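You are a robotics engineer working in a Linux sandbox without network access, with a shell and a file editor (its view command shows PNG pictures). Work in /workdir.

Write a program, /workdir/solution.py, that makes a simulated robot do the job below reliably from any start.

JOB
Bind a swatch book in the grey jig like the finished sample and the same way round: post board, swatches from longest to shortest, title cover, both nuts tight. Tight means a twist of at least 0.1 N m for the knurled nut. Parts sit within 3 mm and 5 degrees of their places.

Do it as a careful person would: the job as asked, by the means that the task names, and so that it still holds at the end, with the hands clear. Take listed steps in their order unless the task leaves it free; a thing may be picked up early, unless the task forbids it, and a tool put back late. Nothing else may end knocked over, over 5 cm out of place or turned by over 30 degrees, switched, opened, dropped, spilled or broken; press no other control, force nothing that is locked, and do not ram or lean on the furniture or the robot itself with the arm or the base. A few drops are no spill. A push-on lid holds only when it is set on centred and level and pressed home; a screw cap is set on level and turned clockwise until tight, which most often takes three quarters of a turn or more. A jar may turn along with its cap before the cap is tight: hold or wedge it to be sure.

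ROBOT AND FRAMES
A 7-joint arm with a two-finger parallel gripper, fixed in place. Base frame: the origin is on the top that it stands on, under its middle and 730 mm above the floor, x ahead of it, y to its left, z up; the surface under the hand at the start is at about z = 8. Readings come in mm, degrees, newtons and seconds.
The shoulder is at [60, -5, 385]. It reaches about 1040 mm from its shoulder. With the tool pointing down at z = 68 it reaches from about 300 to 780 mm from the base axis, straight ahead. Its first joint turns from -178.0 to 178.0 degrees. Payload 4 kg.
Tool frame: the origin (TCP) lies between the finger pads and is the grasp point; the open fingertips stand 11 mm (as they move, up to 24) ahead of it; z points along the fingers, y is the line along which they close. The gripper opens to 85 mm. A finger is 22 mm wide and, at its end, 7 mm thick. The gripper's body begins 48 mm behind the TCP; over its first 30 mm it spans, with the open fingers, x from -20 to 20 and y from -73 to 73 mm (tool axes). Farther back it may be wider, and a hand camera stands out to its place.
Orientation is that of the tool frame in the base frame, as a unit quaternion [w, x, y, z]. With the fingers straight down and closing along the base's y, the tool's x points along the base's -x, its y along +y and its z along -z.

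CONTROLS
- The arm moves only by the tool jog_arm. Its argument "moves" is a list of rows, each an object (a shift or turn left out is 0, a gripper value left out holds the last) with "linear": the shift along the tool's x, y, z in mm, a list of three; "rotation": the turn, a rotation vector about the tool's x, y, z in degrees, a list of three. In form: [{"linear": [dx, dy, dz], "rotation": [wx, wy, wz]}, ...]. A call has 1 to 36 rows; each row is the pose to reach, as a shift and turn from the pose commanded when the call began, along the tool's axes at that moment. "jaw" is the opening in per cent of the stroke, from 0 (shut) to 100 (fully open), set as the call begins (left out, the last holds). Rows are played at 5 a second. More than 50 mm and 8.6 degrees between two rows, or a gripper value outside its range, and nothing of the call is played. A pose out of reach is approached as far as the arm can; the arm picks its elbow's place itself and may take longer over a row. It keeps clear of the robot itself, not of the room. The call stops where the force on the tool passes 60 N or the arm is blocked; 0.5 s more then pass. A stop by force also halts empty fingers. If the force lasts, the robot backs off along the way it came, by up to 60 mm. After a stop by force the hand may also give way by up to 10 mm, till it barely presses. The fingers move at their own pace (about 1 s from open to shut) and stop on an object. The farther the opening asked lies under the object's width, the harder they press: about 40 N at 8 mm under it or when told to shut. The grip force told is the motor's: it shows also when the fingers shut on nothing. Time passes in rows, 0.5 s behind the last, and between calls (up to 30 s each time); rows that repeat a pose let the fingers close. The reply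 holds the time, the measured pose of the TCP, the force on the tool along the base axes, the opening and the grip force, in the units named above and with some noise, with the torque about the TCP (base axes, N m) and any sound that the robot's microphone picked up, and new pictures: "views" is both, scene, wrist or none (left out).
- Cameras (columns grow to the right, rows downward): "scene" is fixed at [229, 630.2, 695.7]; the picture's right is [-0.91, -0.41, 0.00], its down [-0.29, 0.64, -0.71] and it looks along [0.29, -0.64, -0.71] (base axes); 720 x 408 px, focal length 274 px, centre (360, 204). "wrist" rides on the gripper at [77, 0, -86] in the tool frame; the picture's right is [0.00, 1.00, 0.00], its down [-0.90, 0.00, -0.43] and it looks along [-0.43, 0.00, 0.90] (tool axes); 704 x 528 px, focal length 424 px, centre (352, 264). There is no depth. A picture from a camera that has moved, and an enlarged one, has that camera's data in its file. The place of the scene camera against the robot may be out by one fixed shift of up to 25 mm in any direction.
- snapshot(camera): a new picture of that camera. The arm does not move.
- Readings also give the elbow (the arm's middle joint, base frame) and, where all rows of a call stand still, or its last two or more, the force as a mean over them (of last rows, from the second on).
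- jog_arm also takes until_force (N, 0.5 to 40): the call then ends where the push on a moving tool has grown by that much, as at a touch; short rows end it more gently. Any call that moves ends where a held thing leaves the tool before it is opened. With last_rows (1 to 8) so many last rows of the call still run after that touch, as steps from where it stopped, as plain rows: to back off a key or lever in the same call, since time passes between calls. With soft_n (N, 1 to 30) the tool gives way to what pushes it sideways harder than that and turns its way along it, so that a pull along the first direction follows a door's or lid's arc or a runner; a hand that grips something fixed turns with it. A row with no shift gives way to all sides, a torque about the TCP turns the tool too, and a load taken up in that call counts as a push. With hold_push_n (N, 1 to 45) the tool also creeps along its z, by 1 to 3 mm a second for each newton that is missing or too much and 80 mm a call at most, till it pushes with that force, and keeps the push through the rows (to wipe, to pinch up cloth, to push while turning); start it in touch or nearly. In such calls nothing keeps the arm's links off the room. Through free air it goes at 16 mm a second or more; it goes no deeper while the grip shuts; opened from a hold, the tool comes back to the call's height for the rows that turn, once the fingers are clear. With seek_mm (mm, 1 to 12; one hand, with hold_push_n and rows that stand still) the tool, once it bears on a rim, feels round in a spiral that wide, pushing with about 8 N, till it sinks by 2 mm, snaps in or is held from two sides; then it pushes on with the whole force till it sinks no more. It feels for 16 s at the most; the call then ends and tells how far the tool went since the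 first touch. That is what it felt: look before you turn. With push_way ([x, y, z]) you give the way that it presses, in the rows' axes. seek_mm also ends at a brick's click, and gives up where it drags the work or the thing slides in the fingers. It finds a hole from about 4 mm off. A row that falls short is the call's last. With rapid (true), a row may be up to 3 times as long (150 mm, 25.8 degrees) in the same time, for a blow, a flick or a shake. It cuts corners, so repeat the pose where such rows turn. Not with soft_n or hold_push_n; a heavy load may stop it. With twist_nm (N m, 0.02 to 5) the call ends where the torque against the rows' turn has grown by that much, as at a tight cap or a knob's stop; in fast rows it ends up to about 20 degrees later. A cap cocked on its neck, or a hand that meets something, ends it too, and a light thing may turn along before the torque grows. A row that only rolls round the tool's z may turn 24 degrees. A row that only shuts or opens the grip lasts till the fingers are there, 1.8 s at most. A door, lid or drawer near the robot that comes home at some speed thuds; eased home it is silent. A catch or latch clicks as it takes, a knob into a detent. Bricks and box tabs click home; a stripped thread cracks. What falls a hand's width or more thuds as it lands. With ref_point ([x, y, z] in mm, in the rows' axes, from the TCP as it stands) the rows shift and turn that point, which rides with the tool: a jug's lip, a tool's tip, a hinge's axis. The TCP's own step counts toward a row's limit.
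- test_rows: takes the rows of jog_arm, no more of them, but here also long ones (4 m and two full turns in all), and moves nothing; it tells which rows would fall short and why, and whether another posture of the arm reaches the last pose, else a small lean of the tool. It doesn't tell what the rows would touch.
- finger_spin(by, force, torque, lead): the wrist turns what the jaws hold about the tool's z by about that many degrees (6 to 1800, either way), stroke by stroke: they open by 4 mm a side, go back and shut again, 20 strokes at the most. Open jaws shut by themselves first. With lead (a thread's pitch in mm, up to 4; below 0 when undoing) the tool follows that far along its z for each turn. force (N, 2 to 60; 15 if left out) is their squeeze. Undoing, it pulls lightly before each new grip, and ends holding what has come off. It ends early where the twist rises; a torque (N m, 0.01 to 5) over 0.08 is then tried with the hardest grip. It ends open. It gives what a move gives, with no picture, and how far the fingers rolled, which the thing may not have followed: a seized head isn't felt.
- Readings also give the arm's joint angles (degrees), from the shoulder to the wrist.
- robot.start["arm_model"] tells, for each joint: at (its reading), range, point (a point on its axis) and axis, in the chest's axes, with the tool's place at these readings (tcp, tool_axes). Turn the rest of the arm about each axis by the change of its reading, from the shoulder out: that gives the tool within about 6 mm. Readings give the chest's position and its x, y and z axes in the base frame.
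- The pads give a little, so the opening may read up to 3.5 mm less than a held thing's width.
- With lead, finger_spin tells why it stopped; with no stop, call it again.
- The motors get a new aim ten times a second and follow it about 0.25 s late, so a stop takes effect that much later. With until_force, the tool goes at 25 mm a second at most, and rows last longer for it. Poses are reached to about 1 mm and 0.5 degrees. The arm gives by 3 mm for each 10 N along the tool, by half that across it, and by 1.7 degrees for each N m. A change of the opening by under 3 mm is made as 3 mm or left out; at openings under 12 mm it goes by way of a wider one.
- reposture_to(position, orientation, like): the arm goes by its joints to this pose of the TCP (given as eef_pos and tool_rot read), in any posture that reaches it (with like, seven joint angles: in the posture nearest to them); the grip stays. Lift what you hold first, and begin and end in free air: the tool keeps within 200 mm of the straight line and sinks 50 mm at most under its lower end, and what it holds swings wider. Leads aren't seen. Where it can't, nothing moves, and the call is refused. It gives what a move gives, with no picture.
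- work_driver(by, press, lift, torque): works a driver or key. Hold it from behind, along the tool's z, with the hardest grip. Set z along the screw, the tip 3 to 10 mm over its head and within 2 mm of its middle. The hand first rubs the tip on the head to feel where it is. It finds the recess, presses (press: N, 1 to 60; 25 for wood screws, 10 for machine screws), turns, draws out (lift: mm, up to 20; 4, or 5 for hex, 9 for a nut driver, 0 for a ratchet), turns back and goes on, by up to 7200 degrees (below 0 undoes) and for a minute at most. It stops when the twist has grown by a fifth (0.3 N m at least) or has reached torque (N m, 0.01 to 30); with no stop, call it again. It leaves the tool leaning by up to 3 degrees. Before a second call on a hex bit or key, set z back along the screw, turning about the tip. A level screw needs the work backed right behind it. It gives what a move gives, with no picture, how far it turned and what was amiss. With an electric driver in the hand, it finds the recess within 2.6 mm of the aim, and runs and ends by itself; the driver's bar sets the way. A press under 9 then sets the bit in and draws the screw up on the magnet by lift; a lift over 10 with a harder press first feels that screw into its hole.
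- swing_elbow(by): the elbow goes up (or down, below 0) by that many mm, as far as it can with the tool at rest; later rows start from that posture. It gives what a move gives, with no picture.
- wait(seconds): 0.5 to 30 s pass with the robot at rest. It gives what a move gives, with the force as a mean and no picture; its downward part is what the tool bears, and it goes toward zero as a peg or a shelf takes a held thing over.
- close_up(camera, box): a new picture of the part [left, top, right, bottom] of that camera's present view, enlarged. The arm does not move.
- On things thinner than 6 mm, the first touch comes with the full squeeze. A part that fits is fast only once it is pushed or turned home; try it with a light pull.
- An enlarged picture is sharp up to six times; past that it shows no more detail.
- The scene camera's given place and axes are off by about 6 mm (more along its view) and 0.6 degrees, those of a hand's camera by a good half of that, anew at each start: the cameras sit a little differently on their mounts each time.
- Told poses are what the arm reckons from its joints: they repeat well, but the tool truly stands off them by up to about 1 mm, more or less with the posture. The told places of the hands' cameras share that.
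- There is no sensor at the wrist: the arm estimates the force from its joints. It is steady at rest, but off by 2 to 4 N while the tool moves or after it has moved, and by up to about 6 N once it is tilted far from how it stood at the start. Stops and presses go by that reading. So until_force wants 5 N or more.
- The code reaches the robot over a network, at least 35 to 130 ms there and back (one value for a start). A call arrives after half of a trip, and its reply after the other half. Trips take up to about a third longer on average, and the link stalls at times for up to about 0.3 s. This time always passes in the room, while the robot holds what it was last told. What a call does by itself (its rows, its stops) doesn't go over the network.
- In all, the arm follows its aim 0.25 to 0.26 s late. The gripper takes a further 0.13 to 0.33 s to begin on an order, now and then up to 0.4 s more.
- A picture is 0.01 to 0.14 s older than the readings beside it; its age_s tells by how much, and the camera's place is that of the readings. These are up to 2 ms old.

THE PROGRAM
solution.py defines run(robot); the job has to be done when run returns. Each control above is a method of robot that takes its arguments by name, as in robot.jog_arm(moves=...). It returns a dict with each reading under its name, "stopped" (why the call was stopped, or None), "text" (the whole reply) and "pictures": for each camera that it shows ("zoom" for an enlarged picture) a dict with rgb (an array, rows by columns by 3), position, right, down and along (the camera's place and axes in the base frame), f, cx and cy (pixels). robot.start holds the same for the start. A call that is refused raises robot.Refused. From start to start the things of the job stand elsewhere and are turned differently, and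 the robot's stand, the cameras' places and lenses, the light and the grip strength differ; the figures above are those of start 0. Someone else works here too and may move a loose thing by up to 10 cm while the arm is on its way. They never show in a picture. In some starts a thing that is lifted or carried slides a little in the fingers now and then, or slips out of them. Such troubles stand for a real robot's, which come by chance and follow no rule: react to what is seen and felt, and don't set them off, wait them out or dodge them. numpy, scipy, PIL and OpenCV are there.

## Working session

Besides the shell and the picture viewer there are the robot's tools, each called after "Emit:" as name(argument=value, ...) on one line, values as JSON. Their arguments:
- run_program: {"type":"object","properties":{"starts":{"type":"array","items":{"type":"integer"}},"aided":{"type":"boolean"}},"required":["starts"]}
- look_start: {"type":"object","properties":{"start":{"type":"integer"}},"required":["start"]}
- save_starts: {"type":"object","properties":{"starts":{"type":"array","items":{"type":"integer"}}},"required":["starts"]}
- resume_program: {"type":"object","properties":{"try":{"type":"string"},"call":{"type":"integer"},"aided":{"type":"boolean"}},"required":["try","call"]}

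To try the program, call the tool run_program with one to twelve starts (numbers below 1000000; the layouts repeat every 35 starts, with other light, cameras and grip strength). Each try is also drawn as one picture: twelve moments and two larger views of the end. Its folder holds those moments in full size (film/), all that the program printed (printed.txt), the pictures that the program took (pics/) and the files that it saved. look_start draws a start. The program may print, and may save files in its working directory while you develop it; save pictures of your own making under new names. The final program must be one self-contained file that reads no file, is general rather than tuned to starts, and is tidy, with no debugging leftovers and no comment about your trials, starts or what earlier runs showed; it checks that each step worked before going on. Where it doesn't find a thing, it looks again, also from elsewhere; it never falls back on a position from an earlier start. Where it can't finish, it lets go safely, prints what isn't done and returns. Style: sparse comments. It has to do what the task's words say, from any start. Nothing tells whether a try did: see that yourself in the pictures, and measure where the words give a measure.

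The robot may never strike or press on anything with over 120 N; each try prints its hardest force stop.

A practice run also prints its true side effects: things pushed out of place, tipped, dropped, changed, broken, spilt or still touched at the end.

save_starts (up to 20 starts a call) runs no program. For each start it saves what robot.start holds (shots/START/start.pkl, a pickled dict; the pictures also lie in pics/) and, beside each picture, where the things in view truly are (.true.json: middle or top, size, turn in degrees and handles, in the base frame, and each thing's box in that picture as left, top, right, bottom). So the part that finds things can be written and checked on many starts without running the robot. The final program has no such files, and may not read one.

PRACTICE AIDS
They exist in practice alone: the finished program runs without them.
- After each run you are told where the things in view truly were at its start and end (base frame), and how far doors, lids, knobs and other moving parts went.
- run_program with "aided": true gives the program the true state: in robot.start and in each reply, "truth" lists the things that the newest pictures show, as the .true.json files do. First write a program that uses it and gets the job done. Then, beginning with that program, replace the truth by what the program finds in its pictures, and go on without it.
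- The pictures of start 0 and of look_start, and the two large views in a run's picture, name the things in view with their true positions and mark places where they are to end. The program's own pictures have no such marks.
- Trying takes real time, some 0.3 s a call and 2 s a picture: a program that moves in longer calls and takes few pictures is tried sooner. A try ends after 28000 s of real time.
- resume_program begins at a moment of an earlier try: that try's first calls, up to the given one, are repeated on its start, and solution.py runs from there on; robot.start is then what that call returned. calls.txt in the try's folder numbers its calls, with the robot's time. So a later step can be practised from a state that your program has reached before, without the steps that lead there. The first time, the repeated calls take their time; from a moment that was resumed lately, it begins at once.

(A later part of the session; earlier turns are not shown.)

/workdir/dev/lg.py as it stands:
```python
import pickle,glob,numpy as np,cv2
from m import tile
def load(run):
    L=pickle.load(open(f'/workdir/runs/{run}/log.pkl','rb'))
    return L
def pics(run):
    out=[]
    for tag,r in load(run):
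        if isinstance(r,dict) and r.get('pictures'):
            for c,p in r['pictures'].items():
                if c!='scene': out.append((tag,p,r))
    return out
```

```bash
cd /workdir && cat src/e_arm.py src/f_bench.py
```

```text
# ---------------------------------------------------------------- the arm

STROKE = 85.2
PITCH = 1.0
WRIST = 309.5
ELBOW_UP = np.array([0.0, 25.0, 0.0, 90.0, 0.0, 60.0, 0.0])


def down(yaw, pitch=0.0):
    """Fingers down and leaning out by pitch, with the camera on the side that yaw points to."""
    return turn("z", yaw) @ turn("y", -pitch) @ np.diag([1.0, -1.0, -1.0])


def heading(T):
    """The yaw of a tool pose, as down() takes it."""
    return np.degrees(np.arctan2(T[0, 1], -T[1, 1]))


def lean_of(T):
    """The pitch of a tool pose, as down() takes it."""
    way = turn("z", -heading(T)) @ T[:3, 2]
    return np.degrees(np.arctan2(way[0], -way[2]))


def raised(T, by):
    return frame(by * UP) @ T


def backed(T, by):
    return T @ frame(-by * UP)


def between(A, B, t):
    return nudged(A, t * offset(A, B))


class Arm:
    def __init__(self, robot):
        self.robot = robot
        self.read(robot.start)
        self.aim = self.pose
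        self.shoulder = np.array(robot.start["chest position"]) + robot.start["arm_model"]["point"][1]
        self.mounts = [inv(self.pose) @ camera_frame(robot.start["pictures"]["wrist"])]
        self.camera = Camera(self.mounts[0])

    def read(self, reply):
        w, x, y, z = reply["tool_rot"]
        self.pose = frame(reply["eef_pos"], Rotation.from_quat([x, y, z, w]).as_matrix())
        self.reply = reply
        self.opening = float(reply["width"])
        self.force = np.array(reply.get("mean force") or reply["force"], float)
        self.joints = np.array(reply["joint angles"], float)

    def bearing(self, point):
        return np.degrees(np.arctan2(point[1] - self.shoulder[1], point[0] - self.shoulder[0]))

    def roll_of(self, T):
        return wrap(heading(T) - self.bearing(T[:3, 3]))

    def strain(self, *poses):
        """Zero where the arm is at ease, and over one where it may fall short."""
        worst = 0.0
        for T in poses:
            wrist = backed(T, WRIST)[:3, 3] - self.shoulder
            outward = wrist[:2] @ unit(T[:2, 3] - self.shoulder[:2])
            worst = max(worst, (275 - outward) / 22, (norm(wrist) - 685) / 32, (abs(self.roll_of(T)) - 110) / 40)
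        return worst

    def play(self, poses, **options):
        rows = [offset(self.aim, T) for T in poses]
        self.read(self.robot.jog_arm(
            moves=[{"linear": r[:3].tolist(), "rotation": np.degrees(r[3:]).tolist()} for r in rows], **options))
        if not self.reply["stopped"]:
            self.aim = poses[-1]
            return True
        # The aim stays on the rows' line, however far the arm gives.
        line = [between(A, B, t) for A, B in zip([self.aim] + poses, poses) for t in np.linspace(0, 1, 9)]
        self.aim = min(line, key=lambda T: norm(offset(T, self.pose) * (1, 1, 1, 50, 50, 50)))
        if apart(self.aim, self.pose)[0] > 3:
            self.aim = self.pose
        return False

    def rows_to(self, goals, step, swing=7.0):
        legs = list(goals)
        # A long roll has to go the way that the last joint allows.
        roll = self.joints[6] + wrap(self.roll_of(self.aim) - self.joints[6])
        needed = self.roll_of(legs[0]) - roll
        if abs(needed) > 120:
            legs = [frame((1 - t) * self.aim[:3, 3] + t * legs[0][:3, 3], turn("z", t * needed) @ self.aim[:3, :3])
                    for t in (1 / 3, 2 / 3)] + legs
        poses = [self.aim]
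        for leg in legs:
            start = poses[-1]
            shift, angle = apart(start, leg)
            count = int(max(1, np.ceil(shift / step), np.ceil(angle / swing)))
            poses += [between(start, leg, (k + 1) / count) for k in range(count)]
        return poses[1:]

    def move(self, *goals, step=40.0, swing=7.0, hold=0, opening=None, free=True, **options):
        """Goes through the goals on straight lines, and checks that it got there."""
        poses = self.rows_to(goals, step, swing)
        poses += poses[-1:] * hold
        jaw = {} if opening is None else {"jaw": float(np.clip(100 * opening / STROKE, 0, 100))}
        while poses:
            count = next((k for k, T in enumerate(poses) if k == 36 or apart(self.aim, T)[1] > 150), len(poses))
            now, poses = poses[:count], poses[count:]
            if not self.play(now, **jaw, **({} if poses else options)):
                raise Trouble(f"the arm stopped: {self.reply['stopped']}")
            shift, angle = apart(self.aim, self.pose)
            if shift > 8 or angle > 4:
                self.aim = self.pose
                raise Trouble("the arm fell short")
        if free and (shift > 2.0 or angle > 1.2):
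            self.aim = self.pose

    def feel(self, goal, force=6.0, step=2.0, **options):
        """Goes slowly towards goal; tells whether it touched something on the way."""
        poses = self.rows_to([goal], max(step, apart(self.aim, goal)[0] / 35))
        return not self.play(poses, until_force=force, **options)

    def trimmed(self, T):
        """T, shifted so as to make up for how far the hand now stands beside its aim."""
        return frame((self.aim - self.pose)[:3, 3] * (1, 1, 0)) @ T

    def holds(self):
        return self.reply["gripper_force"] > 4 and self.opening > 2.5

    def rise(self, height):
        if self.aim[2, 3] < height - 1:
            self.move(raised(self.aim, height - self.aim[2, 3]), step=30)

    def spin(self, by, torque):
        self.read(self.robot.finger_spin(by=by, force=15, torque=torque, lead=PITCH if by > 0 else -PITCH))
        self.aim = self.pose

    def grip(self, opening):
        rows = int(abs(opening - self.opening) / 14) + 3
        self.move(self.aim, hold=rows, opening=opening, free=False)

    def look(self, *goals, **options):
        self.move(*(goals or [self.aim]), hold=3, views="wrist", **options)
        picture = self.reply["pictures"]["wrist"]
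        if not self.camera.calibrated:
            self.mounts.append(inv(self.pose) @ camera_frame(picture))
            self.camera.told = nudged(self.mounts[0], np.median([offset(self.mounts[0], T) for T in self.mounts], 0))
        return View(picture, self.opening, self.camera)

    def reposture(self, T):
        x, y, z, w = Rotation.from_matrix(T[:3, :3]).as_quat().tolist()
        like = ELBOW_UP + (self.bearing(T[:3, 3]), 0, 0, 0, 0, 0, self.roll_of(T))
        self.read(self.robot.reposture_to(position=T[:3, 3].tolist(), orientation=[w, x, y, z], like=like.tolist()))
        self.aim = T if apart(T, self.pose)[0] < 2 else self.pose


# ---------------------------------------------------------------- what stands where

TRAVEL = 135.0
WORKSPACE = np.array([520.0, 40.0, 0.0])


def first_found(finder, views):
    """Tries each of the views as the one to search in."""
    for k in range(len(views)):
        found = finder(views[k:] + views[:k])
        if found is not None:
            return found
    return None


class Bench:
    """Finds the things on the table and keeps track of them."""

    def __init__(self, robot):
        self.arm = Arm(robot)
        self.centre = WORKSPACE
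        self.sample = self.jig = self.book = self.lost = None
        self.ledge = []
        self.plates = {}
        self.nuts = []
        self.bound = []
        self.screwed = {}

    def sample_solids(self):
        return [] if self.sample is None else sample_solids(self.sample)

    def screwed_solids(self):
        return [nut_solid(T) for T in self.screwed.values()]

    def book_solids(self):
        if not self.bound:
            return []
        shape = BOOKS[self.bound[-1]]
        return shape.solids(self.book) + shape.rod_solids(self.book) + self.screwed_solids()

    def plate_solids(self, but=None):
        return [s for name, T in self.plates.items() if name != but
                for s in SHAPES[name].solids(T) + SHAPES[name].rod_solids(T)]

    def obstacles(self, near, plate=None, nut=None):
        solids = self.sample_solids() + JIG.solids(self.jig) + self.book_solids() + self.plate_solids(plate)
        solids += self.ledge + [nut_solid(T) for T in self.nuts if T is not nut]
        return [s for s in solids if clearance(near[None], [s]) < 200]

    def lookouts(self):
        x, y, _ = self.centre
        spots = [((x - 30, y, 440), 0, 25), ((x + 150, y, 300), 0, 25), ((x, y, 260), 80, 0),
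                 ((x - 60, y, 230), 0, 0), ((x, y, 260), -80, 0)]
        return [frame(position, down(yaw, pitch)) for position, yaw, pitch in spots]

    def more_lookouts(self):
        x, y, _ = self.centre
        spots = [((x + 150, y + 110, 240), 20), ((x + 150, y - 110, 240), 20), ((x, y - 110, 240), 10),
                 ((x - 110, y - 110, 240), 0), ((x - 110, y + 130, 240), 0), ((x, y + 130, 240), 10)]
        poses = [frame(position, down(0, pitch)) for position, pitch in spots]
        return [T for T in poses if self.arm.strain(T) < 1]

    def views_around(self):
        """Pictures from over the place where a thing was lost, then from all over the table."""
        self.arm.rise(TRAVEL)
        poses = self.lookouts()[:2] + self.more_lookouts()
        if self.lost is not None:
            near = [frame((*(self.lost[:2, 3] + (dx, 0)), 230), down(0, 15)) for dx in (-20, -70, 60, 130, -130, 190)]
            poses = [T for T in near if self.arm.strain(T) < 0.8][:2] + poses
        for T in poses:
            yield self.arm.look(T, opening=STROKE)

    def find_work_area(self):
        arm = self.arm
        x, y, _ = WORKSPACE
        arm.rise(250)
        arm.move(frame((x - 40, y, 330), arm.aim[:3, :3]), opening=STROKE)
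        arm.reposture(frame((x - 40, y, 330), down(0)))
        places = []
        for side in (0, -150, 150):
            view = arm.look(frame((x - 50, y + side, 460), down(0, 25)))
            self.sample = find_sample([view], WORKSPACE, 560)
            fits = [find_plate(name, [view], WORKSPACE, 560, self.sample_solids()) for name in SWATCHES]
            places += [fit.pose[:3, 3] for fit in fits if fit]
            if len(places) >= 4 and np.ptp(places, axis=0)[0] > 250:
                self.centre = (np.min(places, 0) + np.max(places, 0)) / 2 * (1, 1, 0)
                return view
        raise Trouble("the swatches are not to be seen")

    def calibrate(self, views):
        solids, sightings = self.sample_solids(), []
        for name in SWATCHES:
            best = None
            for view in views:
                fit = find_plate(name, [view], self.centre, 420, solids)
                best = fit if fit and (best is None or fit.quality > best.quality) else best
                if best and best.quality > GOOD:
                    break
            fits = [(v, find_plate(name, [v], best.pose[:3, 3], 70, solids)) for v in views if best]
            sightings += [(name, v, fit.pose) for v, fit in fits if fit and apart(fit.pose, best.pose)[0] < 25]
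        self.arm.camera.correction = np.eye(4)
        agreement = calibrate(self.arm.camera, sightings, solids) if len(sightings) >= 10 else 0
        say("cal", show(self.arm.camera.correction), agreement, len(sightings))  #D
        if agreement < 0.6:
            raise Trouble("the pictures do not agree with each other")
        self.arm.camera.calibrated = True

    def survey(self):
        views = [self.find_work_area()]
        views = [self.arm.look(T) for T in self.lookouts()] + views
        self.sample = first_found(lambda vs: find_sample(vs, self.centre, 480), views)
        self.calibrate(views)
        for extra in [None, *self.more_lookouts()]:
            views = views if extra is None else [self.arm.look(extra)] + views[:5]
            self.take_stock(views)
            if self.sample is not None and self.jig is not None:
                break
        else:
            raise Trouble("the jig or the sample is not to be seen")
        if self.jig[:3, 0] @ self.sample[:3, 0] < 0:
            self.jig = self.jig @ flat(0, 0, 0, 180)
        self.book = self.jig @ BOARD_IN_JIG
        things = np.array([T[:3, 3] for T in (self.sample, self.jig, *self.plates.values(), *self.nuts)])
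        self.ledge = find_ledge(views, self.jig[:3, 3], things)
        say("ledge", [(show(T), low[2]) for T, low, _ in self.ledge[:1]])  #D
        say("jig", show(self.jig), "sample", show(self.sample), "nuts", [show(T)[:3] for T in self.nuts])  #D
        for name, T in self.plates.items(): say(name, show(T))  #D

    def take_stock(self, views):
        self.sample = first_found(lambda vs: find_sample(vs, self.centre, 480), views)
        for name in PLATES:
            fit = first_found(lambda vs: find_plate(name, vs, self.centre, 450, self.sample_solids(), name == BOARD), views)
            if fit:
                self.plates[name] = fit.pose
        solids = self.sample_solids() + self.plate_solids()
        self.jig = first_found(lambda vs: find_jig(vs, self.centre, 220, solids), views)
        for view in views:
            self.note_nuts(find_nuts(view, self.centre, 520, solids))

    def note_nuts(self, found):
        self.nuts = found + [T for T in self.nuts if all(apart(T, other)[0] > 15 for other in found)]

    def sight_plate(self, name, view, centre, radius):
        best = None
        for askew, z in ((False, REST_TOP), (False, 0.0), (True, REST_TOP), (True, 22.0), (True, 38.0), (True, 54.0)):
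            fit = find_plate(name, [view], centre, radius, self.sample_solids(), askew, z)
            if fit and (best is None or fit.quality > best.quality + 0.04):
                best = fit
            if best and best.quality > GOOD and (askew or name != BOARD):
                break
        return best

    def locate_plate(self, name):
        self.lost = self.plates.pop(name, self.lost)
        for view in self.views_around():
            fit = self.sight_plate(name, view, view.eye * (1, 1, 0), 1.1 * view.eye[2])
            if fit:
                self.plates[name] = fit.pose
                return
        raise Trouble(f"the {name} is not to be seen")

    def sight_nuts(self, view, centre, radius):
        """Looks for loose nuts on the table and the jig, then on the book."""
        posts = [(self.book @ frame((*pin, 0)), (-4, -4, BOOK_TOP), (4, 4, POST_TOP)) for pin in PINS]
        fixed = self.sample_solids() + self.screwed_solids() + posts
        searches = [(centre, radius, fixed + self.book_solids(), level) for level in (0.0, REST_TOP)]
        searches += [(apply(self.book, (x, 0, 0)), 55, fixed, JIG_TOP + z) for x, z in ((0, BOOK_TOP), (-70, 26), (-100, 12))]
        for finder in (find_nuts, find_tipped_nuts):
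            for place, reach, solids, level in searches:
                found = [T for T in finder(view, place, reach, solids, level) if norm((T[:3, 3] - centre)[:2]) < 1.5 * radius
                         and (level <= REST_TOP or clearance(T[None, :3, 3], self.book_solids()) < 13)]
                if found:
                    self.note_nuts(found)
                    return True
        return False

    def locate_nut(self):
        for view in self.views_around():
            if self.sight_nuts(view, view.eye * (1, 1, 0), 1.1 * view.eye[2]):
                return
        raise Trouble("no loose nut is to be seen")

    def sight_posts(self, view, solids):
        """The book's frame, such that its posts' tips are where this view has them."""
        top = self.bound[-1]
        whole = Fit(BOOKS[top], self.book, [view], firmness((3, 3, 1.5), (0.3, 0.2, 2)), 1.5, solids)
        if whole.score() < 0.4:
            raise Trouble("the book is not as it was left")
        tips = frame((*PINS.mean(0), POST_TOP))
        rough = levelled(whole.pose @ tips, JIG_TOP + POST_TOP) @ inv(tips)
        posts = Fit(POSTS[top], rough, [view], firmness((3, 3, 0.05), (0.02, 0.02, 0.3)), 1.0, solids)
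        say("posts", show(inv(self.book) @ rough), round(whole.score(), 2), show(inv(self.book) @ posts.pose), round(posts.score(), 2), posts.count())  #D
        return levelled(posts.pose, JIG_TOP) if posts.score() > 0.55 and apart(posts.pose, rough)[0] < 1.6 else rough
```

```bash
cd /workdir && cat src/g_job.py
```

```text
# ---------------------------------------------------------------- the job

HOVER = 125.0
CARRY = 84.0
TRIES = 8
BLOCKED = 40.0
NUT_OPENING = 30.0
THREAD_START = POST_TOP - 2.6
TWIST = 0.25
TURNING_LEAN = 45.0
NUDGES = ((0, 0), (0, 0), (-1, 0), (0, 1), (0, -1), (1, 0))


def nut_take(nut, yaw, pitch):
    """The tool's pose for taking a nut, with the fingers' lower corner just above what it lies on."""
    tilt, lean = np.radians((tilt_of(nut), pitch))
    depth = NUT_H / 2 * np.cos(tilt) + (NUT_R - 0.2) * np.sin(tilt)
    tip = nut[:3, 3] + turn("z", yaw) @ (5.5 * np.sin(lean) ** 3 * 2, 0, 2.5 + 10 * abs(np.sin(lean)) - depth)
    return backed(frame(tip, down(yaw, pitch)), tip_ahead(2 * NUT_R))


def lowest_finger(grip):
    """How far the fingers stay above the underside of the nut that they hold."""
    return apply(grip, [(x, 0, tip_ahead(2 * NUT_R)) for x in (-11, 11)])[:, 2].min() + NUT_H / 2


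def fit_for_post(grip):
    return abs(lean_of(grip)) < 39 and lowest_finger(grip) > -1.0


class Job(Bench):
    def __init__(self, robot):
        super().__init__(robot)
        self.troubles = (Trouble, robot.Refused)
        self.tight = []
        self.way_back = None
        self.failed = []
        self.round = 0

    def tried(self, take):
        """The drawback of a grip that is like one that failed."""
        return sum(15 for T in self.failed if apart(T, take)[0] < 10 and apart(T, take)[1] < 35)

    def fail(self, take, reason):
        self.failed.append(take)
        raise Trouble(reason)

    def lift(self, height):
        take = self.way_back = self.arm.aim
        self.arm.move(raised(take, 8), raised(take, max(CARRY - height, 30)), step=15)

    def let_go(self, opening):
        self.way_back = None
        self.arm.grip(opening)
        self.arm.move(raised(self.arm.aim, 15), step=8)

    # ------------------------------------------------------------ flat parts

    def plate_grips(self, name):
        """Grips, each with its drawback."""
        if name == BOARD:
            return [(frame((*PINS[1], 38), down(yaw, pitch)), 0.2 * abs(pitch))
                    for yaw in range(-180, 180, 15) for pitch in (0, -12, 12)]
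        length = PLATES[name][0]
        tip = frame(-tip_ahead(WIDTH) * UP)
        return [(frame((HEAD - length / 2 + shift, 0, 5 * abs(np.sin(np.radians(pitch))) - 1), down(0, pitch)) @ tip,
                 0.1 * abs(pitch) + 0.05 * abs(shift) + 3 * (abs(shift) > 7))
                for shift in (0, 6, -6, 20, -20, 34, -34) for pitch in range(-40, 41, 4)]

    def choose_grip(self, name, view=None):
        """The best grip, and its drawback."""
        arm, pose = self.arm, self.plates[name]
        goal = raised(self.book, LEVEL[name])
        solids = self.obstacles(pose[:3, 3], plate=name)
        hand = hand_points(30 if name == BOARD else 66)
        tips = grid(np.linspace(-11, 11, 5), [-39, -34, 34, 39], [tip_ahead(WIDTH)])
        options = []
        for grip, cost in self.plate_grips(name):
            take, put = pose @ grip, goal @ grip
            strain = arm.strain(take, backed(take, HOVER), put, raised(put, 60))
            cost += 8 * strain + 100 * (strain > 1) + 0.01 * (abs(arm.roll_of(take)) + abs(arm.roll_of(put)))
            options.append((cost + self.tried(take), grip))

        def surcharge(grip):
            cost = 4 * np.clip(2 - clearance(apply(pose @ grip, hand), solids), 0, 8)
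            if name != BOARD:
                shallow = apply(pose @ raised(grip, PLATES[name][1] - 1.2), tips)
                cost += BLOCKED * (clearance(shallow, solids + [TABLE]) < -1.0)
                if view is not None and shallow[:, 2].min() < REST_TOP - 1:
                    cost += 30 * share([view], "wood", np.c_[shallow[:, :2], np.full(len(tips), REST_TOP)])
            return cost

        cost, grip = cheapest(options, surcharge)
        say("grip", name, show(grip), round(cost, 1))  #D
        return grip, cost

    def drag_clear(self, name, view):
        """Draws a plate that cannot be gripped where it lies into the open, under the shut fingers."""
        arm, pose, (length, thickness) = self.arm, self.plates[name], PLATES[name]
        solids = self.obstacles(pose[:3, 3], plate=name)
        middle = apply(pose, (HEAD - length / 2, 0, thickness))
        face = apply(pose, grid(np.linspace(HEAD - length, HEAD, 15), np.linspace(-27, 27, 7), [thickness]))
        room = apply(levelled(pose, 0), grid(HEAD - length / 2 + np.linspace(-12, 12, 3), [-42, -32, 32, 42], [4]))
        downhill = pose[:3, 2] * (1, 1, 0) * np.sign(pose[2, 2])

        def drawback(shift):
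            way = np.vstack([face + t * shift for t in (0.25, 0.5, 0.75, 1)])
            end = np.vstack([face * (1, 1, 0) + 2 * UP, room]) + shift
            return (10 * max(0, -clearance(way, solids)) + np.clip(10 - clearance(end, solids), 0, 25)
                    + 20 * share([view], "wood", room + shift, SHAPES[name].solids(pose))
                    + 0.05 * max(0, norm((middle + shift - self.centre)[:2]) - 180))

        shifts = [size * way for size in (25, 40, 60, 85) for way in ring(1.0, 16)]
        shift = cheapest([(0.06 * norm(s) - 25 * downhill @ unit(s), s) for s in shifts], drawback)[1]
        options = []
        for along, across, roll, pitch in grid([0, -20, 20], [0, -9, 9, -18, 18], range(-90, 91, 30), [0, -15, 15, -30, 30]):
            spot = apply(pose, (HEAD - length / 2 + along, across, thickness))
            T = backed(frame(spot, down(arm.bearing(spot) + roll, pitch)), tip_ahead(0))
            strain = arm.strain(T, frame(shift) @ T, raised(T, 60))
            options.append((0.1 * norm(spot - middle) + 0.5 * spot[2] + 0.2 * abs(pitch) + 0.01 * abs(roll)
                            + 6 * strain + 100 * (strain > 1), T))
        hand = hand_points(0)
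        T = cheapest(options, lambda T: 4 * np.clip(3 - clearance(apply(T, hand), solids), 0, 10))[1]
        say("drag", show(T), shift)  #D
        arm.move(raised(T, max(arm.aim[2, 3] - T[2, 3], 60)), opening=0, hold=4)
        arm.move(raised(T, 20))
        if arm.feel(raised(T, -12)):
            way = (T[:3, :3].T @ -UP).tolist()
            arm.play(arm.rows_to([frame(shift) @ arm.aim], 3.0), hold_push_n=8.0, push_way=way)
            arm.aim = arm.pose
            self.plates[name] = frame(shift) @ pose
        arm.move(raised(arm.aim, 30))
        self.locate_plate(name)

    def approach_plate(self, name):
        """Looks at the plate from above till it lies where it was last seen; returns the grip to take."""
        arm, length = self.arm, PLATES[name][0]
        for _ in range(6):
            expected = self.plates[name]
            grip, cost = self.choose_grip(name)
            above = expected @ grip if cost < BLOCKED else frame(expected[:3, 3] + 20 * UP, down(heading(expected @ grip), 10))
            arm.rise(TRAVEL)
            view = arm.look(backed(above, HOVER), opening=66)
            fit = refit_plate(name, expected, view, ASKEW if name == BOARD else LYING, ASKEW, self.sample_solids())
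            if fit.quality < GOOD:
                other = self.sight_plate(name, view, apply(expected, (HEAD - length / 2, 0, 0)), 130)
                fit = other if other and other.quality > fit.quality else fit
            if fit.quality < FAIR:
                self.locate_plate(name)
                continue
            say("hover", name, show(fit.pose), round(fit.quality, 2))  #D
            self.plates[name] = fit.pose
            grip, cost = self.choose_grip(name, view)
            if name != BOARD and (cost >= BLOCKED or len(self.failed) >= 2):
                self.failed = []
                self.drag_clear(name, view)
            elif apart(fit.pose, expected)[0] < 6 and apart(fit.pose, expected)[1] < 5:
                return grip
        raise Trouble(f"the {name} cannot be reached")

    def pick_plate(self, name):
        """Takes a swatch by its long edges, or the board by its inner post; returns the grip."""
        arm, thickness = self.arm, PLATES[name][1]
        opening, width, gap = (30.0, 2 * POST_R, 38) if name == BOARD else (66.0, WIDTH, 14)
        grip = self.approach_plate(name)
        pose = self.plates[name]
        view = arm.look(backed(pose @ grip, 85), backed(pose @ grip, gap + 9), opening=opening)
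        fit = refit_plate(name, pose, view, ASKEW if name == BOARD else LYING, ASKEW)
        say("close", name, show(fit.pose), round(fit.quality, 2))  #D
        if fit.quality < 0.3:
            raise Trouble(f"the {name} has moved")
        pose = self.plates[name] = fit.pose if tilt_of(fit.pose) > 1 else levelled(fit.pose, fit.pose[2, 3])
        # The fingertips move ahead as they shut, so the open ones feel that much deeper.
        reach = tip_ahead(width) - tip_ahead(opening)
        arm.move(backed(pose @ grip, gap))
        take = arm.trimmed(pose @ grip)
        if arm.feel(backed(take, -reach), step=3.0):
            take = backed(arm.aim, reach + 0.2)
            if (inv(pose) @ take)[2, 3] - grip[2, 3] > (10 if name == BOARD else thickness - 0.8):
                self.fail(pose @ grip, f"something is in the way beside the {name}")
        arm.move(take, free=False)
        arm.grip(max(0.0, width - 5.5))
        if not arm.holds() or abs(arm.opening - width + 0.8) > 2.5:
            self.fail(pose @ grip, f"the fingers missed the {name}")
        grip = inv(pose) @ arm.pose
        self.lost = self.plates.pop(name)
        self.lift(pose[2, 3])
        return grip

    def held_plate(self, name, grip, view):
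        """The grip as it is now."""
        firm = firmness(1.0, (1, 1, 2)) if name == BOARD else GRIPPED
        loose = firmness(5, 12) if name == BOARD else SLID
        fit = refit_plate(name, view.tool @ inv(grip), view, firm, loose)
        say("held", name, show(inv(fit.pose) @ view.tool), round(fit.quality, 2))  #D
        if not self.arm.holds() or fit.quality < 0.3:
            raise Trouble(f"the {name} is not properly in the fingers")
        return inv(fit.pose) @ view.tool

    def lay_board(self, grip):
        arm = self.arm
        grip = self.held_plate(BOARD, grip, arm.look(raised(self.book, CARRY - JIG_TOP) @ grip, step=25))
        view = arm.look(raised(self.book, 18) @ grip, step=25)
        grip = self.held_plate(BOARD, grip, view)
        fit = fit_jig(self.jig, [view], SHAPES[BOARD].solids(view.tool @ inv(grip)), 1.5)
        say("jig", show(fit.pose), fit.score())  #D
        if fit.score() > 0.5 and apart(fit.pose, self.jig)[0] < 3:
            self.book = levelled(fit.pose, 0) @ BOARD_IN_JIG
        arm.move(arm.trimmed(raised(self.book, 10) @ grip), hold=1)
        arm.feel(arm.trimmed(raised(self.book, -1.5) @ grip), step=1.5)
        self.let_go(30)

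    def bring_beside(self, name, grip):
        """Carries a plate round the book to its open side; returns the view from there."""
        x, y, _ = (inv(self.book) @ self.arm.aim @ inv(grip))[:3, 3]
        ends = np.clip(x, -195, PLATES[name][0] + 21)
        way = [(ends, 80)] * bool(y < 80 and ends != x) + [(-30, 80), (-30, 45)]
        poses = [self.book @ frame((*place, CARRY - JIG_TOP)) @ grip for place in way]
        return self.arm.look(*[T for T in poses[:-1] if self.arm.strain(T) < 1], poses[-1], step=30)

    def thread(self, name, grip):
        arm = self.arm
        view = self.bring_beside(name, grip)
        grip = self.held_plate(name, grip, view)
        book = self.sight_posts(view, SHAPES[name].solids(view.tool @ inv(grip)))
        arm.move(raised(book, POST_TOP + 18) @ grip, step=20)
        for dx, dy in NUDGES:
            aim = book @ frame((dx, dy, 0))
            grip = self.held_plate(name, grip, arm.look(raised(aim, POST_TOP + 6) @ grip, step=15))
            arm.move(arm.trimmed(raised(aim, POST_TOP + 3) @ grip), hold=1)
            arm.feel(arm.trimmed(raised(aim, POST_TOP - 6) @ grip), step=1.5)
            view = arm.look(free=False)
            grip = self.held_plate(name, grip, view)
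            heights = apply(inv(book) @ view.tool @ inv(grip), np.c_[PINS, (0, 0)])[:, 2]
            say("holes at", heights, show(inv(book) @ view.tool @ inv(grip)))  #D
            if heights.max() < POST_TOP - 3.2:
                break
            arm.move(raised(arm.aim, 10))
        else:
            raise Trouble(f"the {name} does not go onto the posts")
        self.way_back = None
        self.plates[name] = raised(book, LEVEL[name])
        for force in (6.0, 12.0):
            left = (arm.pose @ inv(grip))[2, 3] - JIG_TOP - LEVEL[name]
            if left > 4 or force == 6:
                arm.feel(raised(arm.aim, -left - 0.5), force, step=2.5)
        say("left", (arm.pose @ inv(grip))[2, 3] - JIG_TOP - LEVEL[name])  #D
        self.let_go(66)

    def press(self, point, level):
        """Pushes on the book with shut fingers."""
        arm = self.arm
        arm.rise(110)
        T = self.book @ frame((*point, level + tip_ahead(0)), down(0))
        arm.move(frame((*T[:2, 3], arm.aim[2, 3]), T[:3, :3]), opening=0, hold=5)
        arm.move(raised(T, POST_TOP + 8 - level))
        arm.feel(raised(T, -2), 12.0)
        say("pressed", arm.pose[2, 3] - T[2, 3])  #D
        arm.rise(110)

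    def seated(self, name):
        """Looks whether the plate lies in its place, and presses it home if it hangs."""
        goal = raised(self.book, LEVEL[name])
        length, thickness = PLATES[name]
        for again in (False, True, True):
            self.arm.rise(100)
            view = self.arm.look(goal @ frame((HEAD - length / 2, 0, 100), down(0, 8)), opening=STROKE)
            fit = refit_plate(name, goal, view, firmness(1.0, 0.5), ASKEW)
            step = offset(goal, fit.pose)
            say("seated", name, show(inv(goal) @ fit.pose), round(fit.quality, 2))  #D
            if fit.quality > FAIR and norm(step[:2]) < 2.2 and step[2] < 1.6 and tilt_of(fit.pose) < 1.8:
                if name == BOARD:
                    self.book = levelled(fit.pose, JIG_TOP)
                return True
            if fit.quality < GOOD:
                fit = self.sight_plate(name, view, goal[:3, 3], 100) or fit
            if fit.quality > FAIR:
                self.plates[name] = fit.pose
                if not self.in_book(name):
                    return False
            elif again:
                self.plates.pop(name, None)
                return False
            self.press((-57, 0) if name == BOARD else (0, -13), LEVEL[name] + thickness)
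        return False

    def in_book(self, name):
        pins = apply(inv(self.book) @ self.plates[name], np.c_[PINS, (0, 0)])
        return norm(pins[:, :2] - PINS, axis=1).max() < 3.5 and pins[:, 2].max() < (8 if name == BOARD else POST_TOP)

    def bind(self, name):
        if name not in self.plates:
            self.locate_plate(name)
        if name == BOARD:
            if not self.in_book(name) or self.round:
                self.lay_board(self.pick_plate(name))
        elif not self.in_book(name):
            self.thread(name, self.pick_plate(name))
        if not self.seated(name):
            raise Trouble(f"the {name} does not lie in its place")
        self.plates.pop(name, None)
        self.bound.append(name)

    # ------------------------------------------------------------ nuts

    def choose_take(self, nut, view=None):
        arm, place = self.arm, nut[:3, 3]
        solids = self.obstacles(place, nut=nut)
        hand = hand_points(NUT_OPENING)
        tips = grid(np.linspace(-12, 12, 7), [-24, -20, -16, -13, 13, 16, 20, 24], [tip_ahead(NUT_OPENING) - 4])
        yaws = arm.bearing(place) + np.arange(-150, 151, 10)
        if tilt_of(nut) > 10:
            yaws = np.degrees(np.arctan2(nut[1, 2], nut[0, 2])) + np.array([0, 180])
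        options = []
        for yaw, pitch in grid(yaws, range(-36, 37, 4)):
            take = nut_take(nut, yaw, pitch)
            strain = arm.strain(take, backed(take, 60), backed(take, HOVER - 15))
            options.append((6 * strain + 100 * (strain > 1) + 0.25 * abs(pitch) + 0.01 * abs(arm.roll_of(take))
                            + self.tried(take), take))

        def surcharge(take):
            cost = 3 * np.clip(4 - clearance(apply(take, hand), solids), 0, 12)
            return cost + (0 if view is None else 30 * share([view], "wood", apply(take, tips), [nut_solid(nut)]))

        cost, take = cheapest(options, surcharge)
        say("nut take", show(take), round(cost, 1))  #D
        return take

    def pick_nut(self):
        """Takes a loose nut; returns the grip."""
        arm = self.arm
        for _ in range(5):
            if not self.nuts:
                self.locate_nut()
            expected = self.nuts[0]
            arm.rise(TRAVEL)
            view = arm.look(backed(self.choose_take(expected), HOVER - 15), opening=66)
            self.nuts.pop(0)
            fit = refit_nut(expected, view, firmness((5, 5, 0.5), 0.1), firmness(6, (15, 15, 0.1)))
            say("hover nut", show(fit.pose), round(fit.quality, 2))  #D
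            if fit.quality > 0.55:
                self.note_nuts([fit.pose])
                return self.take_nut(self.choose_take(fit.pose, view))
            if not self.sight_nuts(view, expected[:3, 3], 130):
                self.lost = expected
                self.locate_nut()
        raise Trouble("the nut is not where it was seen")

    def take_nut(self, take):
        arm, nut = self.arm, self.nuts[0]
        above = backed(take, 60)
        arm.move(raised(above, max(arm.aim[2, 3] - above[2, 3], 0)), above, opening=NUT_OPENING + 6)
        view = arm.look(backed(take, 28))
        fit = refit_nut(nut, view, firmness((5, 5, 0.4), (1, 1, 0.1)), firmness(6, (15, 15, 0.1)))
        say("close nut", show(fit.pose), round(fit.quality, 2))  #D
        if fit.quality < FAIR:
            raise Trouble("the nut has moved")
        nut = self.nuts[0] = fit.pose
        yaw = heading(take)
        if tilt_of(nut) > 10:
            yaw += wrap(2 * (np.degrees(np.arctan2(nut[1, 2], nut[0, 2])) - yaw)) / 2
        take = nut_take(nut, yaw, lean_of(take))
        arm.move(backed(take, 18), opening=NUT_OPENING, hold=2)
        if arm.feel(arm.trimmed(take), step=2.5):
            if arm.aim[2, 3] - take[2, 3] > 3:
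                self.fail(take, "something is in the way beside the nut")
            arm.move(raised(arm.aim, 1))
        arm.grip(2 * NUT_R - 5.5)
        if not arm.holds() or abs(arm.opening - 19) > 2.5:
            self.fail(take, "the fingers missed the nut")
        # The nut's frame is set square to the fingers, with z up or else away from the camera.
        axis = turn("z", -yaw) @ nut[:3, 2]
        tipped = (np.degrees(np.arctan2(axis[0], axis[2])) + 135) % 180 - 135
        grip = inv(frame(nut[:3, 3], turn("z", yaw) @ turn("y", tipped))) @ arm.pose
        self.lift(nut[2, 3] - NUT_H / 2)
        self.nuts.pop(0)
        return grip

    def held_nut(self, grip, view):
        fit = refit_nut(view.tool @ inv(grip), view, firmness((2, 0.3, 1.0), (0.1, 1.0, 0.1)),
                        firmness((8, 0.5, 6), (1, 20, 0.1)))
        say("held nut", show(inv(fit.pose) @ view.tool), round(fit.quality, 2))  #D
        if not self.arm.holds() or fit.quality < 0.35:
            raise Trouble("the nut is not properly in the fingers")
        return inv(fit.pose) @ view.tool

    def best_yaw(self, place, *tools):
        """The frame at that place, turned so that the tool poses given in it are easy and clear."""
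        solids = self.obstacles(place) + [TABLE]
        hand = np.vstack([apply(T, hand_points(NUT_OPENING)) for T in tools])
        options = []
        for yaw in range(-180, 180, 15):
            spot = flat(*place, yaw_of(self.book) + yaw)
            strain = self.arm.strain(*[raised(spot @ T, by) for T in tools for by in (0, 40)])
            options.append((6 * strain + 100 * (strain > 1) + 0.01 * abs(self.arm.roll_of(spot @ tools[0])), spot))
        high = hand[hand[:, 2] > 8]
        cost, spot = cheapest(options, lambda spot: 3 * np.clip(6 - clearance(apply(spot, high), solids), 0, 30))
        say("yaw", show(spot), round(cost, 1))  #D
        return spot

    def put_nut(self, grip):
        """Sets the nut down on the cover, flat or on its side; returns the frame of that spot and the quarter turns."""
        arm = self.arm
        quarters = int(round(-lean_of(grip) / 90)) % 4
        rest = frame((NUT_R if quarters % 2 else NUT_H / 2) * UP, turn("y", -90 * quarters))
        leans = [nut_take(rest, 0, lean) for lean in (TURNING_LEAN, -TURNING_LEAN)]
        spot = self.best_yaw(apply(self.book, (0, 13, BOOK_TOP)), rest @ grip, *leans[:2 * bool(quarters)])
        arm.rise(arm.aim[2, 3] + CARRY + 8 - (arm.aim @ inv(grip))[2, 3])
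        arm.move(raised(spot @ rest, CARRY - spot[2, 3]) @ grip, step=25, swing=6)
        arm.move(raised(spot @ rest, 16) @ grip, step=15)
        arm.feel(raised(spot @ rest, -1.5) @ grip)
        self.nuts.insert(0, spot @ rest)
        self.let_go(NUT_OPENING + 4)
        arm.move(backed(arm.aim, 35))
        return yaw_of(spot), quarters

    def regrip_nut(self, grip):
        """Takes the nut anew, such that it comes a quarter turn nearer to upright."""
        yaw, quarters = self.put_nut(grip)
        lean = (0, TURNING_LEAN, TURNING_LEAN, -TURNING_LEAN)[quarters]
        wanted = lean - 90 * quarters
        grip = self.take_nut(nut_take(self.nuts[0], yaw, lean))
        return grip if abs(wrap(lean_of(grip) - wanted)) < 90 else frame(rotation=turn("y", 180)) @ grip

    def set_nut(self, k, grip):
        """Lowers the nut onto the post; returns the grip, and the nut's pose if the thread has caught it."""
        arm = self.arm
        post = self.best_yaw(apply(self.book, (*PINS[k], THREAD_START + NUT_H / 2)), grip)
        tip = POST_TOP - THREAD_START
        view = arm.look(raised(post, CARRY - JIG_TOP - THREAD_START) @ grip, step=25)
        grip = self.held_nut(grip, view)
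        book = self.sight_posts(view, [nut_solid(view.tool @ inv(grip))] + self.screwed_solids())
        post[:2, 3] = apply(book, (*PINS[k], 0))[:2]
        for dx, dy in NUDGES:
            aim = frame((dx, dy, 0)) @ post
            grip = self.held_nut(grip, arm.look(raised(aim, tip + 5) @ grip, step=15))
            if not fit_for_post(grip):
                return grip, None
            arm.move(arm.trimmed(raised(aim, tip + 2) @ grip), hold=1)
            # A nut that the thread has caught would lift the book with it.
            way_back, self.way_back = self.way_back, None
            arm.feel(arm.trimmed(raised(aim, -4.5) @ grip), step=1.2)
            view = arm.look(free=False)
            grip = self.held_nut(grip, view)
            nut = view.tool @ inv(grip)
            say("nut at", show(inv(post) @ nut))  #D
            if -2.4 < nut[2, 3] - post[2, 3] < tip - 0.9:
                return grip, nut
            arm.move(raised(arm.aim, 14), step=5)
            self.way_back = way_back
            if nut[2, 3] < post[2, 3]:
                # It slid down the post: the thread only starts from the nut's other face.
                return frame(rotation=turn("y", 180)) @ grip, None
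        raise Trouble("the nut does not go onto the post")

    def start_nut(self, k):
        grip = self.pick_nut()
        for _ in range(9):
            if fit_for_post(grip):
                grip, nut = self.set_nut(k, grip)
                if nut is not None:
                    self.let_go(NUT_OPENING + 4)
                    return nut
            grip = self.regrip_nut(grip)
        raise Trouble("the thread does not take the nut")

    def sight_screwed(self, k):
        """The pose of the nut on this post, or None if there is none."""
        seat = self.book @ frame((*PINS[k], BOOK_TOP + NUT_H / 2))
        self.arm.rise(105)
        views = [self.arm.look(seat @ frame((x, 0, 62), down(0)), opening=60) for x in (-45, 0)]
        fit = max((NutFit(raised(seat, z), views, firmness((2, 2, 3), 0.3), 1.0) for z in (0, 2, 4, 6)),
                  key=lambda fit: fit.score("rim"))
        say("screwed", show(inv(seat) @ fit.pose), round(fit.score("rim"), 2))  #D
        return fit.pose if fit.score("rim") > FAIR and norm((fit.pose - seat)[:2, 3]) < 3 else None

    def gap_under(self, nut):
        return nut[2, 3] - NUT_H / 2 - JIG_TOP - BOOK_TOP

    def reach_for(self, nut, roll=0.0):
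        arm = self.arm
        T = nut_take(levelled(nut, nut[2, 3] - min(self.gap_under(nut), 0)), arm.bearing(nut[:3, 3]) + roll, 0)
        arm.rise(T[2, 3] + 22)
        arm.move(raised(T, 22), opening=NUT_OPENING + 4, hold=2)
        arm.move(raised(T, 14))
        if arm.feel(arm.trimmed(T)) and arm.aim[2, 3] > T[2, 3] + 3:
            raise Trouble("something is in the way beside the post")

    def run_down(self, nut):
        """Spins the nut until it resists; tells whether it did."""
        self.reach_for(nut)
        for _ in range(2 + int(max(self.gap_under(nut), 0) / 2)):
            self.arm.spin(1800, TWIST)
            if self.arm.reply["stopped"]:
                return True
        return False

    def take_off(self, nut):
        self.reach_for(nut)
        for _ in range(5):
            self.arm.spin(-1800, 1.0)
            if self.arm.holds():
                self.arm.move(raised(self.arm.aim, 16), step=5)
                self.put_nut(nut_take(np.eye(4), 0, 0))
                return

    def screw_on(self, k):
        nut = self.sight_screwed(k) if self.round else None
        resists = self.run_down(self.start_nut(k) if nut is None else nut)
        self.let_go(NUT_OPENING + 4)
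        nut = self.sight_screwed(k)
        if nut is None:
            raise Trouble("the nut is not on the post")
        if not resists or self.gap_under(nut) > 2.2:
            if self.round:
                self.take_off(nut)
            raise Trouble("the nut does not screw down")
        self.screwed[k] = nut

    def snug(self, k):
        """Twists with the hardest grip until the pads slide over the knurling."""
        arm = self.arm
        self.reach_for(self.screwed[k], -20)
        arm.grip(0)
        if not arm.holds():
            raise Trouble("the fingers missed the nut")
        arm.move(arm.aim @ flat(0, 0, 0, 50), free=False, swing=3)
        self.let_go(NUT_OPENING + 4)
        self.tight.append(k)

    # ------------------------------------------------------------ the whole

    def recover(self):
        """Puts back what the hand holds, and brings the hand up."""
        arm = self.arm
        arm.aim = arm.pose
        if arm.holds() and self.way_back is not None:
            arm.rise(self.way_back[2, 3] + 70)
            arm.move(raised(self.way_back, arm.aim[2, 3] - self.way_back[2, 3]), raised(self.way_back, 30), step=25)
            arm.feel(self.way_back)
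        self.lost = arm.pose
        if arm.holds():
            self.let_go(min(STROKE, arm.opening + 12))
        self.way_back = None
        arm.move(backed(arm.aim, 20), step=10)
        arm.rise(TRAVEL)

    def attempt(self, step, *arguments):
        self.failed = []
        for self.round in range(TRIES):
            try:
                return step(*arguments)
            except self.troubles as trouble:
                reason = trouble
                say("TROUBLE", arguments, trouble)  #D
            for _ in range(3):
                try:
                    self.recover()
                    break
                except self.troubles:
                    continue
        raise Trouble(reason)

    def work(self):
        self.attempt(self.survey)
        for name in PLATES:
            self.attempt(self.bind, name)
        for step in (self.screw_on, self.snug):
            for k in (0, 1):
                self.attempt(step, k)
        self.arm.move(raised(self.arm.aim, 100))


def run(robot):
    job = Job(robot)
    try:
        job.work()
        print("The swatch book is bound and both nuts are tight.")
    except job.troubles as trouble:
        left = [name for name in PLATES if name not in job.bound] + ["nut"] * (2 - len(job.tight))
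        print(f"Stopped because {trouble}. Not done: {', '.join(left)}.")
```

```bash
cd /workdir && cat build.py dev/debug.py dev/lib.py dev/lv.sh dev/pv.py; ls runs | tail -30; nproc; free -g
```

```text
import glob,sys,re
src=''.join(open(f).read() for f in sorted(glob.glob('/workdir/src/*.py')))
if 'final' in sys.argv:
    src=''.join(l for l in src.splitlines(True) if not l.rstrip().endswith('#D'))
else:
    for f in sys.argv[1:]: src+='\n'+open(f).read()
    src+='\n'+open('/workdir/dev/debug.py').read()
compile(src,'solution.py','exec')
open('/workdir/solution.py','w').write(src.rstrip()+'\n')
print(len(src.splitlines()),'lines')
import time as _time, pickle as _pickle
np.set_printoptions(suppress=True, linewidth=200, precision=2)
_OUT = open("log.txt", "w"); _PICS = []; _T0 = _time.time(); _N = [0]
def show(T): return None if T is None else np.r_[T[:3, 3], Rotation.from_matrix(T[:3, :3]).as_euler('xyz', degrees=True)]
def note(*a): print("   ", *a, file=_OUT, flush=True)
def say(*a): print("##", *a, file=_OUT, flush=True)
def keep(tag, obj): _PICS.append((tag, obj))
class Proxy:
    def __init__(s, robot): s._r = robot; s.start = robot.start; s.Refused = robot.Refused
    def __getattr__(s, name):
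        f = getattr(s._r, name)
        def call(**kw):
            r = f(**kw); _N[0] += 1
            opt = {k: (len(v) if k == 'moves' else (round(v, 1) if isinstance(v, float) else v)) for k, v in kw.items() if k not in ('position', 'orientation', 'like')}
            if 'eef_pos' in r:
                print(_N[0], name, opt, 't', r['t'], r['eef_pos'], 'F', r['force'], 'M', r['ft_torque'], 'w', r['width'], r['gripper_force'], 'q', [round(q) for q in r['joint angles']], r['stopped'] or '', file=_OUT, flush=True)
                known = ('t', 'eef_pos', 'tool_rot', 'force', 'mean force', 'ft_torque', 'width', 'gripper_force', 'joint angles', 'elbow', 'chest position', 'chest axes', "joints allow a turn about the tool's z of")
                extra = [l for l in r['text'].splitlines() if l.split(':')[0] not in known]
                if extra: print('      TEXT', ' | '.join(extra)[:600], file=_OUT, flush=True)
            else: print(_N[0], name, opt, r['text'][:600], file=_OUT, flush=True)
            if r.get('pictures'):
                q = dict(r); q['pictures'] = {c: {k: (cv2.imencode('.png', v)[1] if k == 'rgb' else v) for k, v in p.items()} for c, p in r['pictures'].items()}
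                _PICS.append((_N[0], q))
                for t in r.get('truth', []) if isinstance(r.get('truth'), list) else []:
                    key = (t['name'], tuple(t.get('size', ()))); val = (t['centre'], t.get('yaw'), t.get('tilt'), t.get('foot_top_z'))
                    if val not in _SEEN.setdefault(key, []):
                        _SEEN[key] = _SEEN[key][-1 if 'nut' in key[0] else 99:] + [val]; print('      TRUTH', key, val, file=_OUT, flush=True)
            return r
        return call
_SEEN = {}
_run = run
def run(robot):
    import traceback
    try: _run(Proxy(robot))
    except BaseException:
        traceback.print_exc(file=_OUT); print(traceback.format_exc()[-600:])
    finally:
        say('real', round(_time.time() - _T0)); _pickle.dump(_PICS, open('pics.pkl', 'wb'))
import glob,sys,pickle,json,time,os
for f in sorted(glob.glob('/workdir/src/*.py')): exec(compile(open(f).read(),f,'exec'))
from lg import *
np.set_printoptions(suppress=True,linewidth=170,precision=2)
TOLD=frame((76.9,0,-85.9),np.array([[0,1,0],[-.9025,0,-.4307],[-.4307,0,.9025]]).T)
LN={int(v[0]):k for k,v in PLATES.items()}
def truth_poses(T):
    out={};nuts=[]
    for t in T:
        if 'size' not in t: continue
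        L=int(t['size'][0]); c=t['centre']
        if t['name'] in('paper swatch','title cover','post board'): out[LN[L]]=flat(c[0],c[1],8,t['yaw']+180)@frame((L/2-47,0,0))
        if t['name']=='knurled nut': nuts.append(np.array(c[:2]))
        if t['name']=='finished sample': out['sample']=flat(c[0],c[1],25,t['yaw']+180)@frame((40,0,0))
    return out,nuts
def draw(v,items,scale=1):
    im=cv2.resize(v.rgb[:,:,::-1].astype(np.uint8),None,fx=scale,fy=scale,interpolation=cv2.INTER_CUBIC)
    for sh,T in items:
        p,_,w,_=sh.seen_from(apply(inv(T),v.eye),v.focal); P=apply(T,p); ok=v.shows(P)
        for u in (v.project(P)[ok]+.5)*scale-.5: cv2.circle(im,(int(round(u[0]*16)),int(round(u[1]*16))),10,(0,255,0),-1,cv2.LINE_AA,4)
    cs,_=cv2.findContours((v.room>0).astype(np.uint8),cv2.RETR_LIST,cv2.CHAIN_APPROX_SIMPLE)
    cv2.drawContours(im,[c*scale for c in cs],-1,(0,255,255),1)
    return im
def show(T): return np.r_[T[:3,3],Rotation.from_matrix(T[:3,:3]).as_euler('xyz',degrees=True)]

NOTES=[]
def note(*a): NOTES.append(a)
def flush(pre='   '):
    for a in NOTES: print(pre,*a)
    NOTES.clear()
import re
def load_run(run):
    P=dict(pickle.load(open(f'/workdir/runs/{run}/pics.pkl','rb')))
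    log=open(f'/workdir/runs/{run}/log.txt').read()
    def dec(n):
        p=dict(P[n]['pictures']['wrist']); p['rgb']=cv2.imdecode(p['rgb'],1); return p
    def tool(n):
        w,x,y,z=P[n]['tool_rot']; return frame(P[n]['eef_pos'],Rotation.from_quat([x,y,z,w]).as_matrix())
    ns=sorted(P)[:6]; M=[inv(tool(n))@camera_frame(P[n]['pictures']['wrist']) for n in ns]
    cam=Camera(nudged(M[0],np.median([offset(M[0],T) for T in M],0)))
    m=re.search(r'## cal \[(.*?)\]',log); c=np.array(m.group(1).split(),float)
    cam.correction=frame(c[:3],Rotation.from_euler('xyz',c[3:],degrees=True).as_matrix()); cam.calibrated=True
    view=lambda n: View(dec(n),P[n]['width'],cam)
    m=re.search(r'## jig \[(.*?)\] sample \[(.*?)\]',log)
    pose=lambda s:(lambda c: frame(c[:3],Rotation.from_euler('xyz',c[3:],degrees=True).as_matrix()))(np.array(s.split(),float))
    return P,view,pose(m.group(1)),pose(m.group(2)),log
#!/bin/bash
# lv.sh run from_pattern before after
f=/workdir/runs/$1/log.txt
grep -v "^    plate\|^    nut\|^    jig\|^    sample\|TEXT stopped\|TRUTH ('\(slat\|second\|finished\)" $f | sed -e "s/jog_arm {'moves': /jog {/; s/ M \[[^]]*\]//; s/'views': 'wrist'/V/; s/; the commanded pose.*//; s/the force on the tool changed by as much as was asked/force/" | grep -m${5:-1} -B$3 -A$4 -- "$2" | cut -c1-190
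import sys,pickle,cv2,numpy as np
sys.path.insert(0,'/workdir/dev')
from m import tile
# pv.py cols scale run:call ...
cols,sc=int(sys.argv[1]),float(sys.argv[2]); ims=[];C={}
for a in sys.argv[3:]:
    run,n=a.split(':')
    if run not in C: C[run]=dict(pickle.load(open(f'/workdir/runs/{run}/pics.pkl','rb')))
    for k in n.split(','): ims.append((f'{run}:{k}',cv2.imdecode(C[run][int(k)]['pictures']['wrist']['rgb'],1)[:,:,::-1].copy()))
tile([i for _,i in ims],'/tmp/m.png',cols,sc,[n for n,_ in ims])
002_start1
005_start4
006_start4
007_start0
007_start14
007_start16
007_start25
007_start3
007_start8
008_start4
009_start10
010_start10
011_start10
012_start0
012_start14
012_start16
012_start3
013_start16
014_start1
014_start10
014_start11
014_start12
014_start13
014_start2
014_start4
014_start5
014_start6
014_start7
014_start8
014_start9
2
               total        used        free      shared  buff/cache   available
Mem:               3           0           3           0           0           3
Swap:              0           0           0
```

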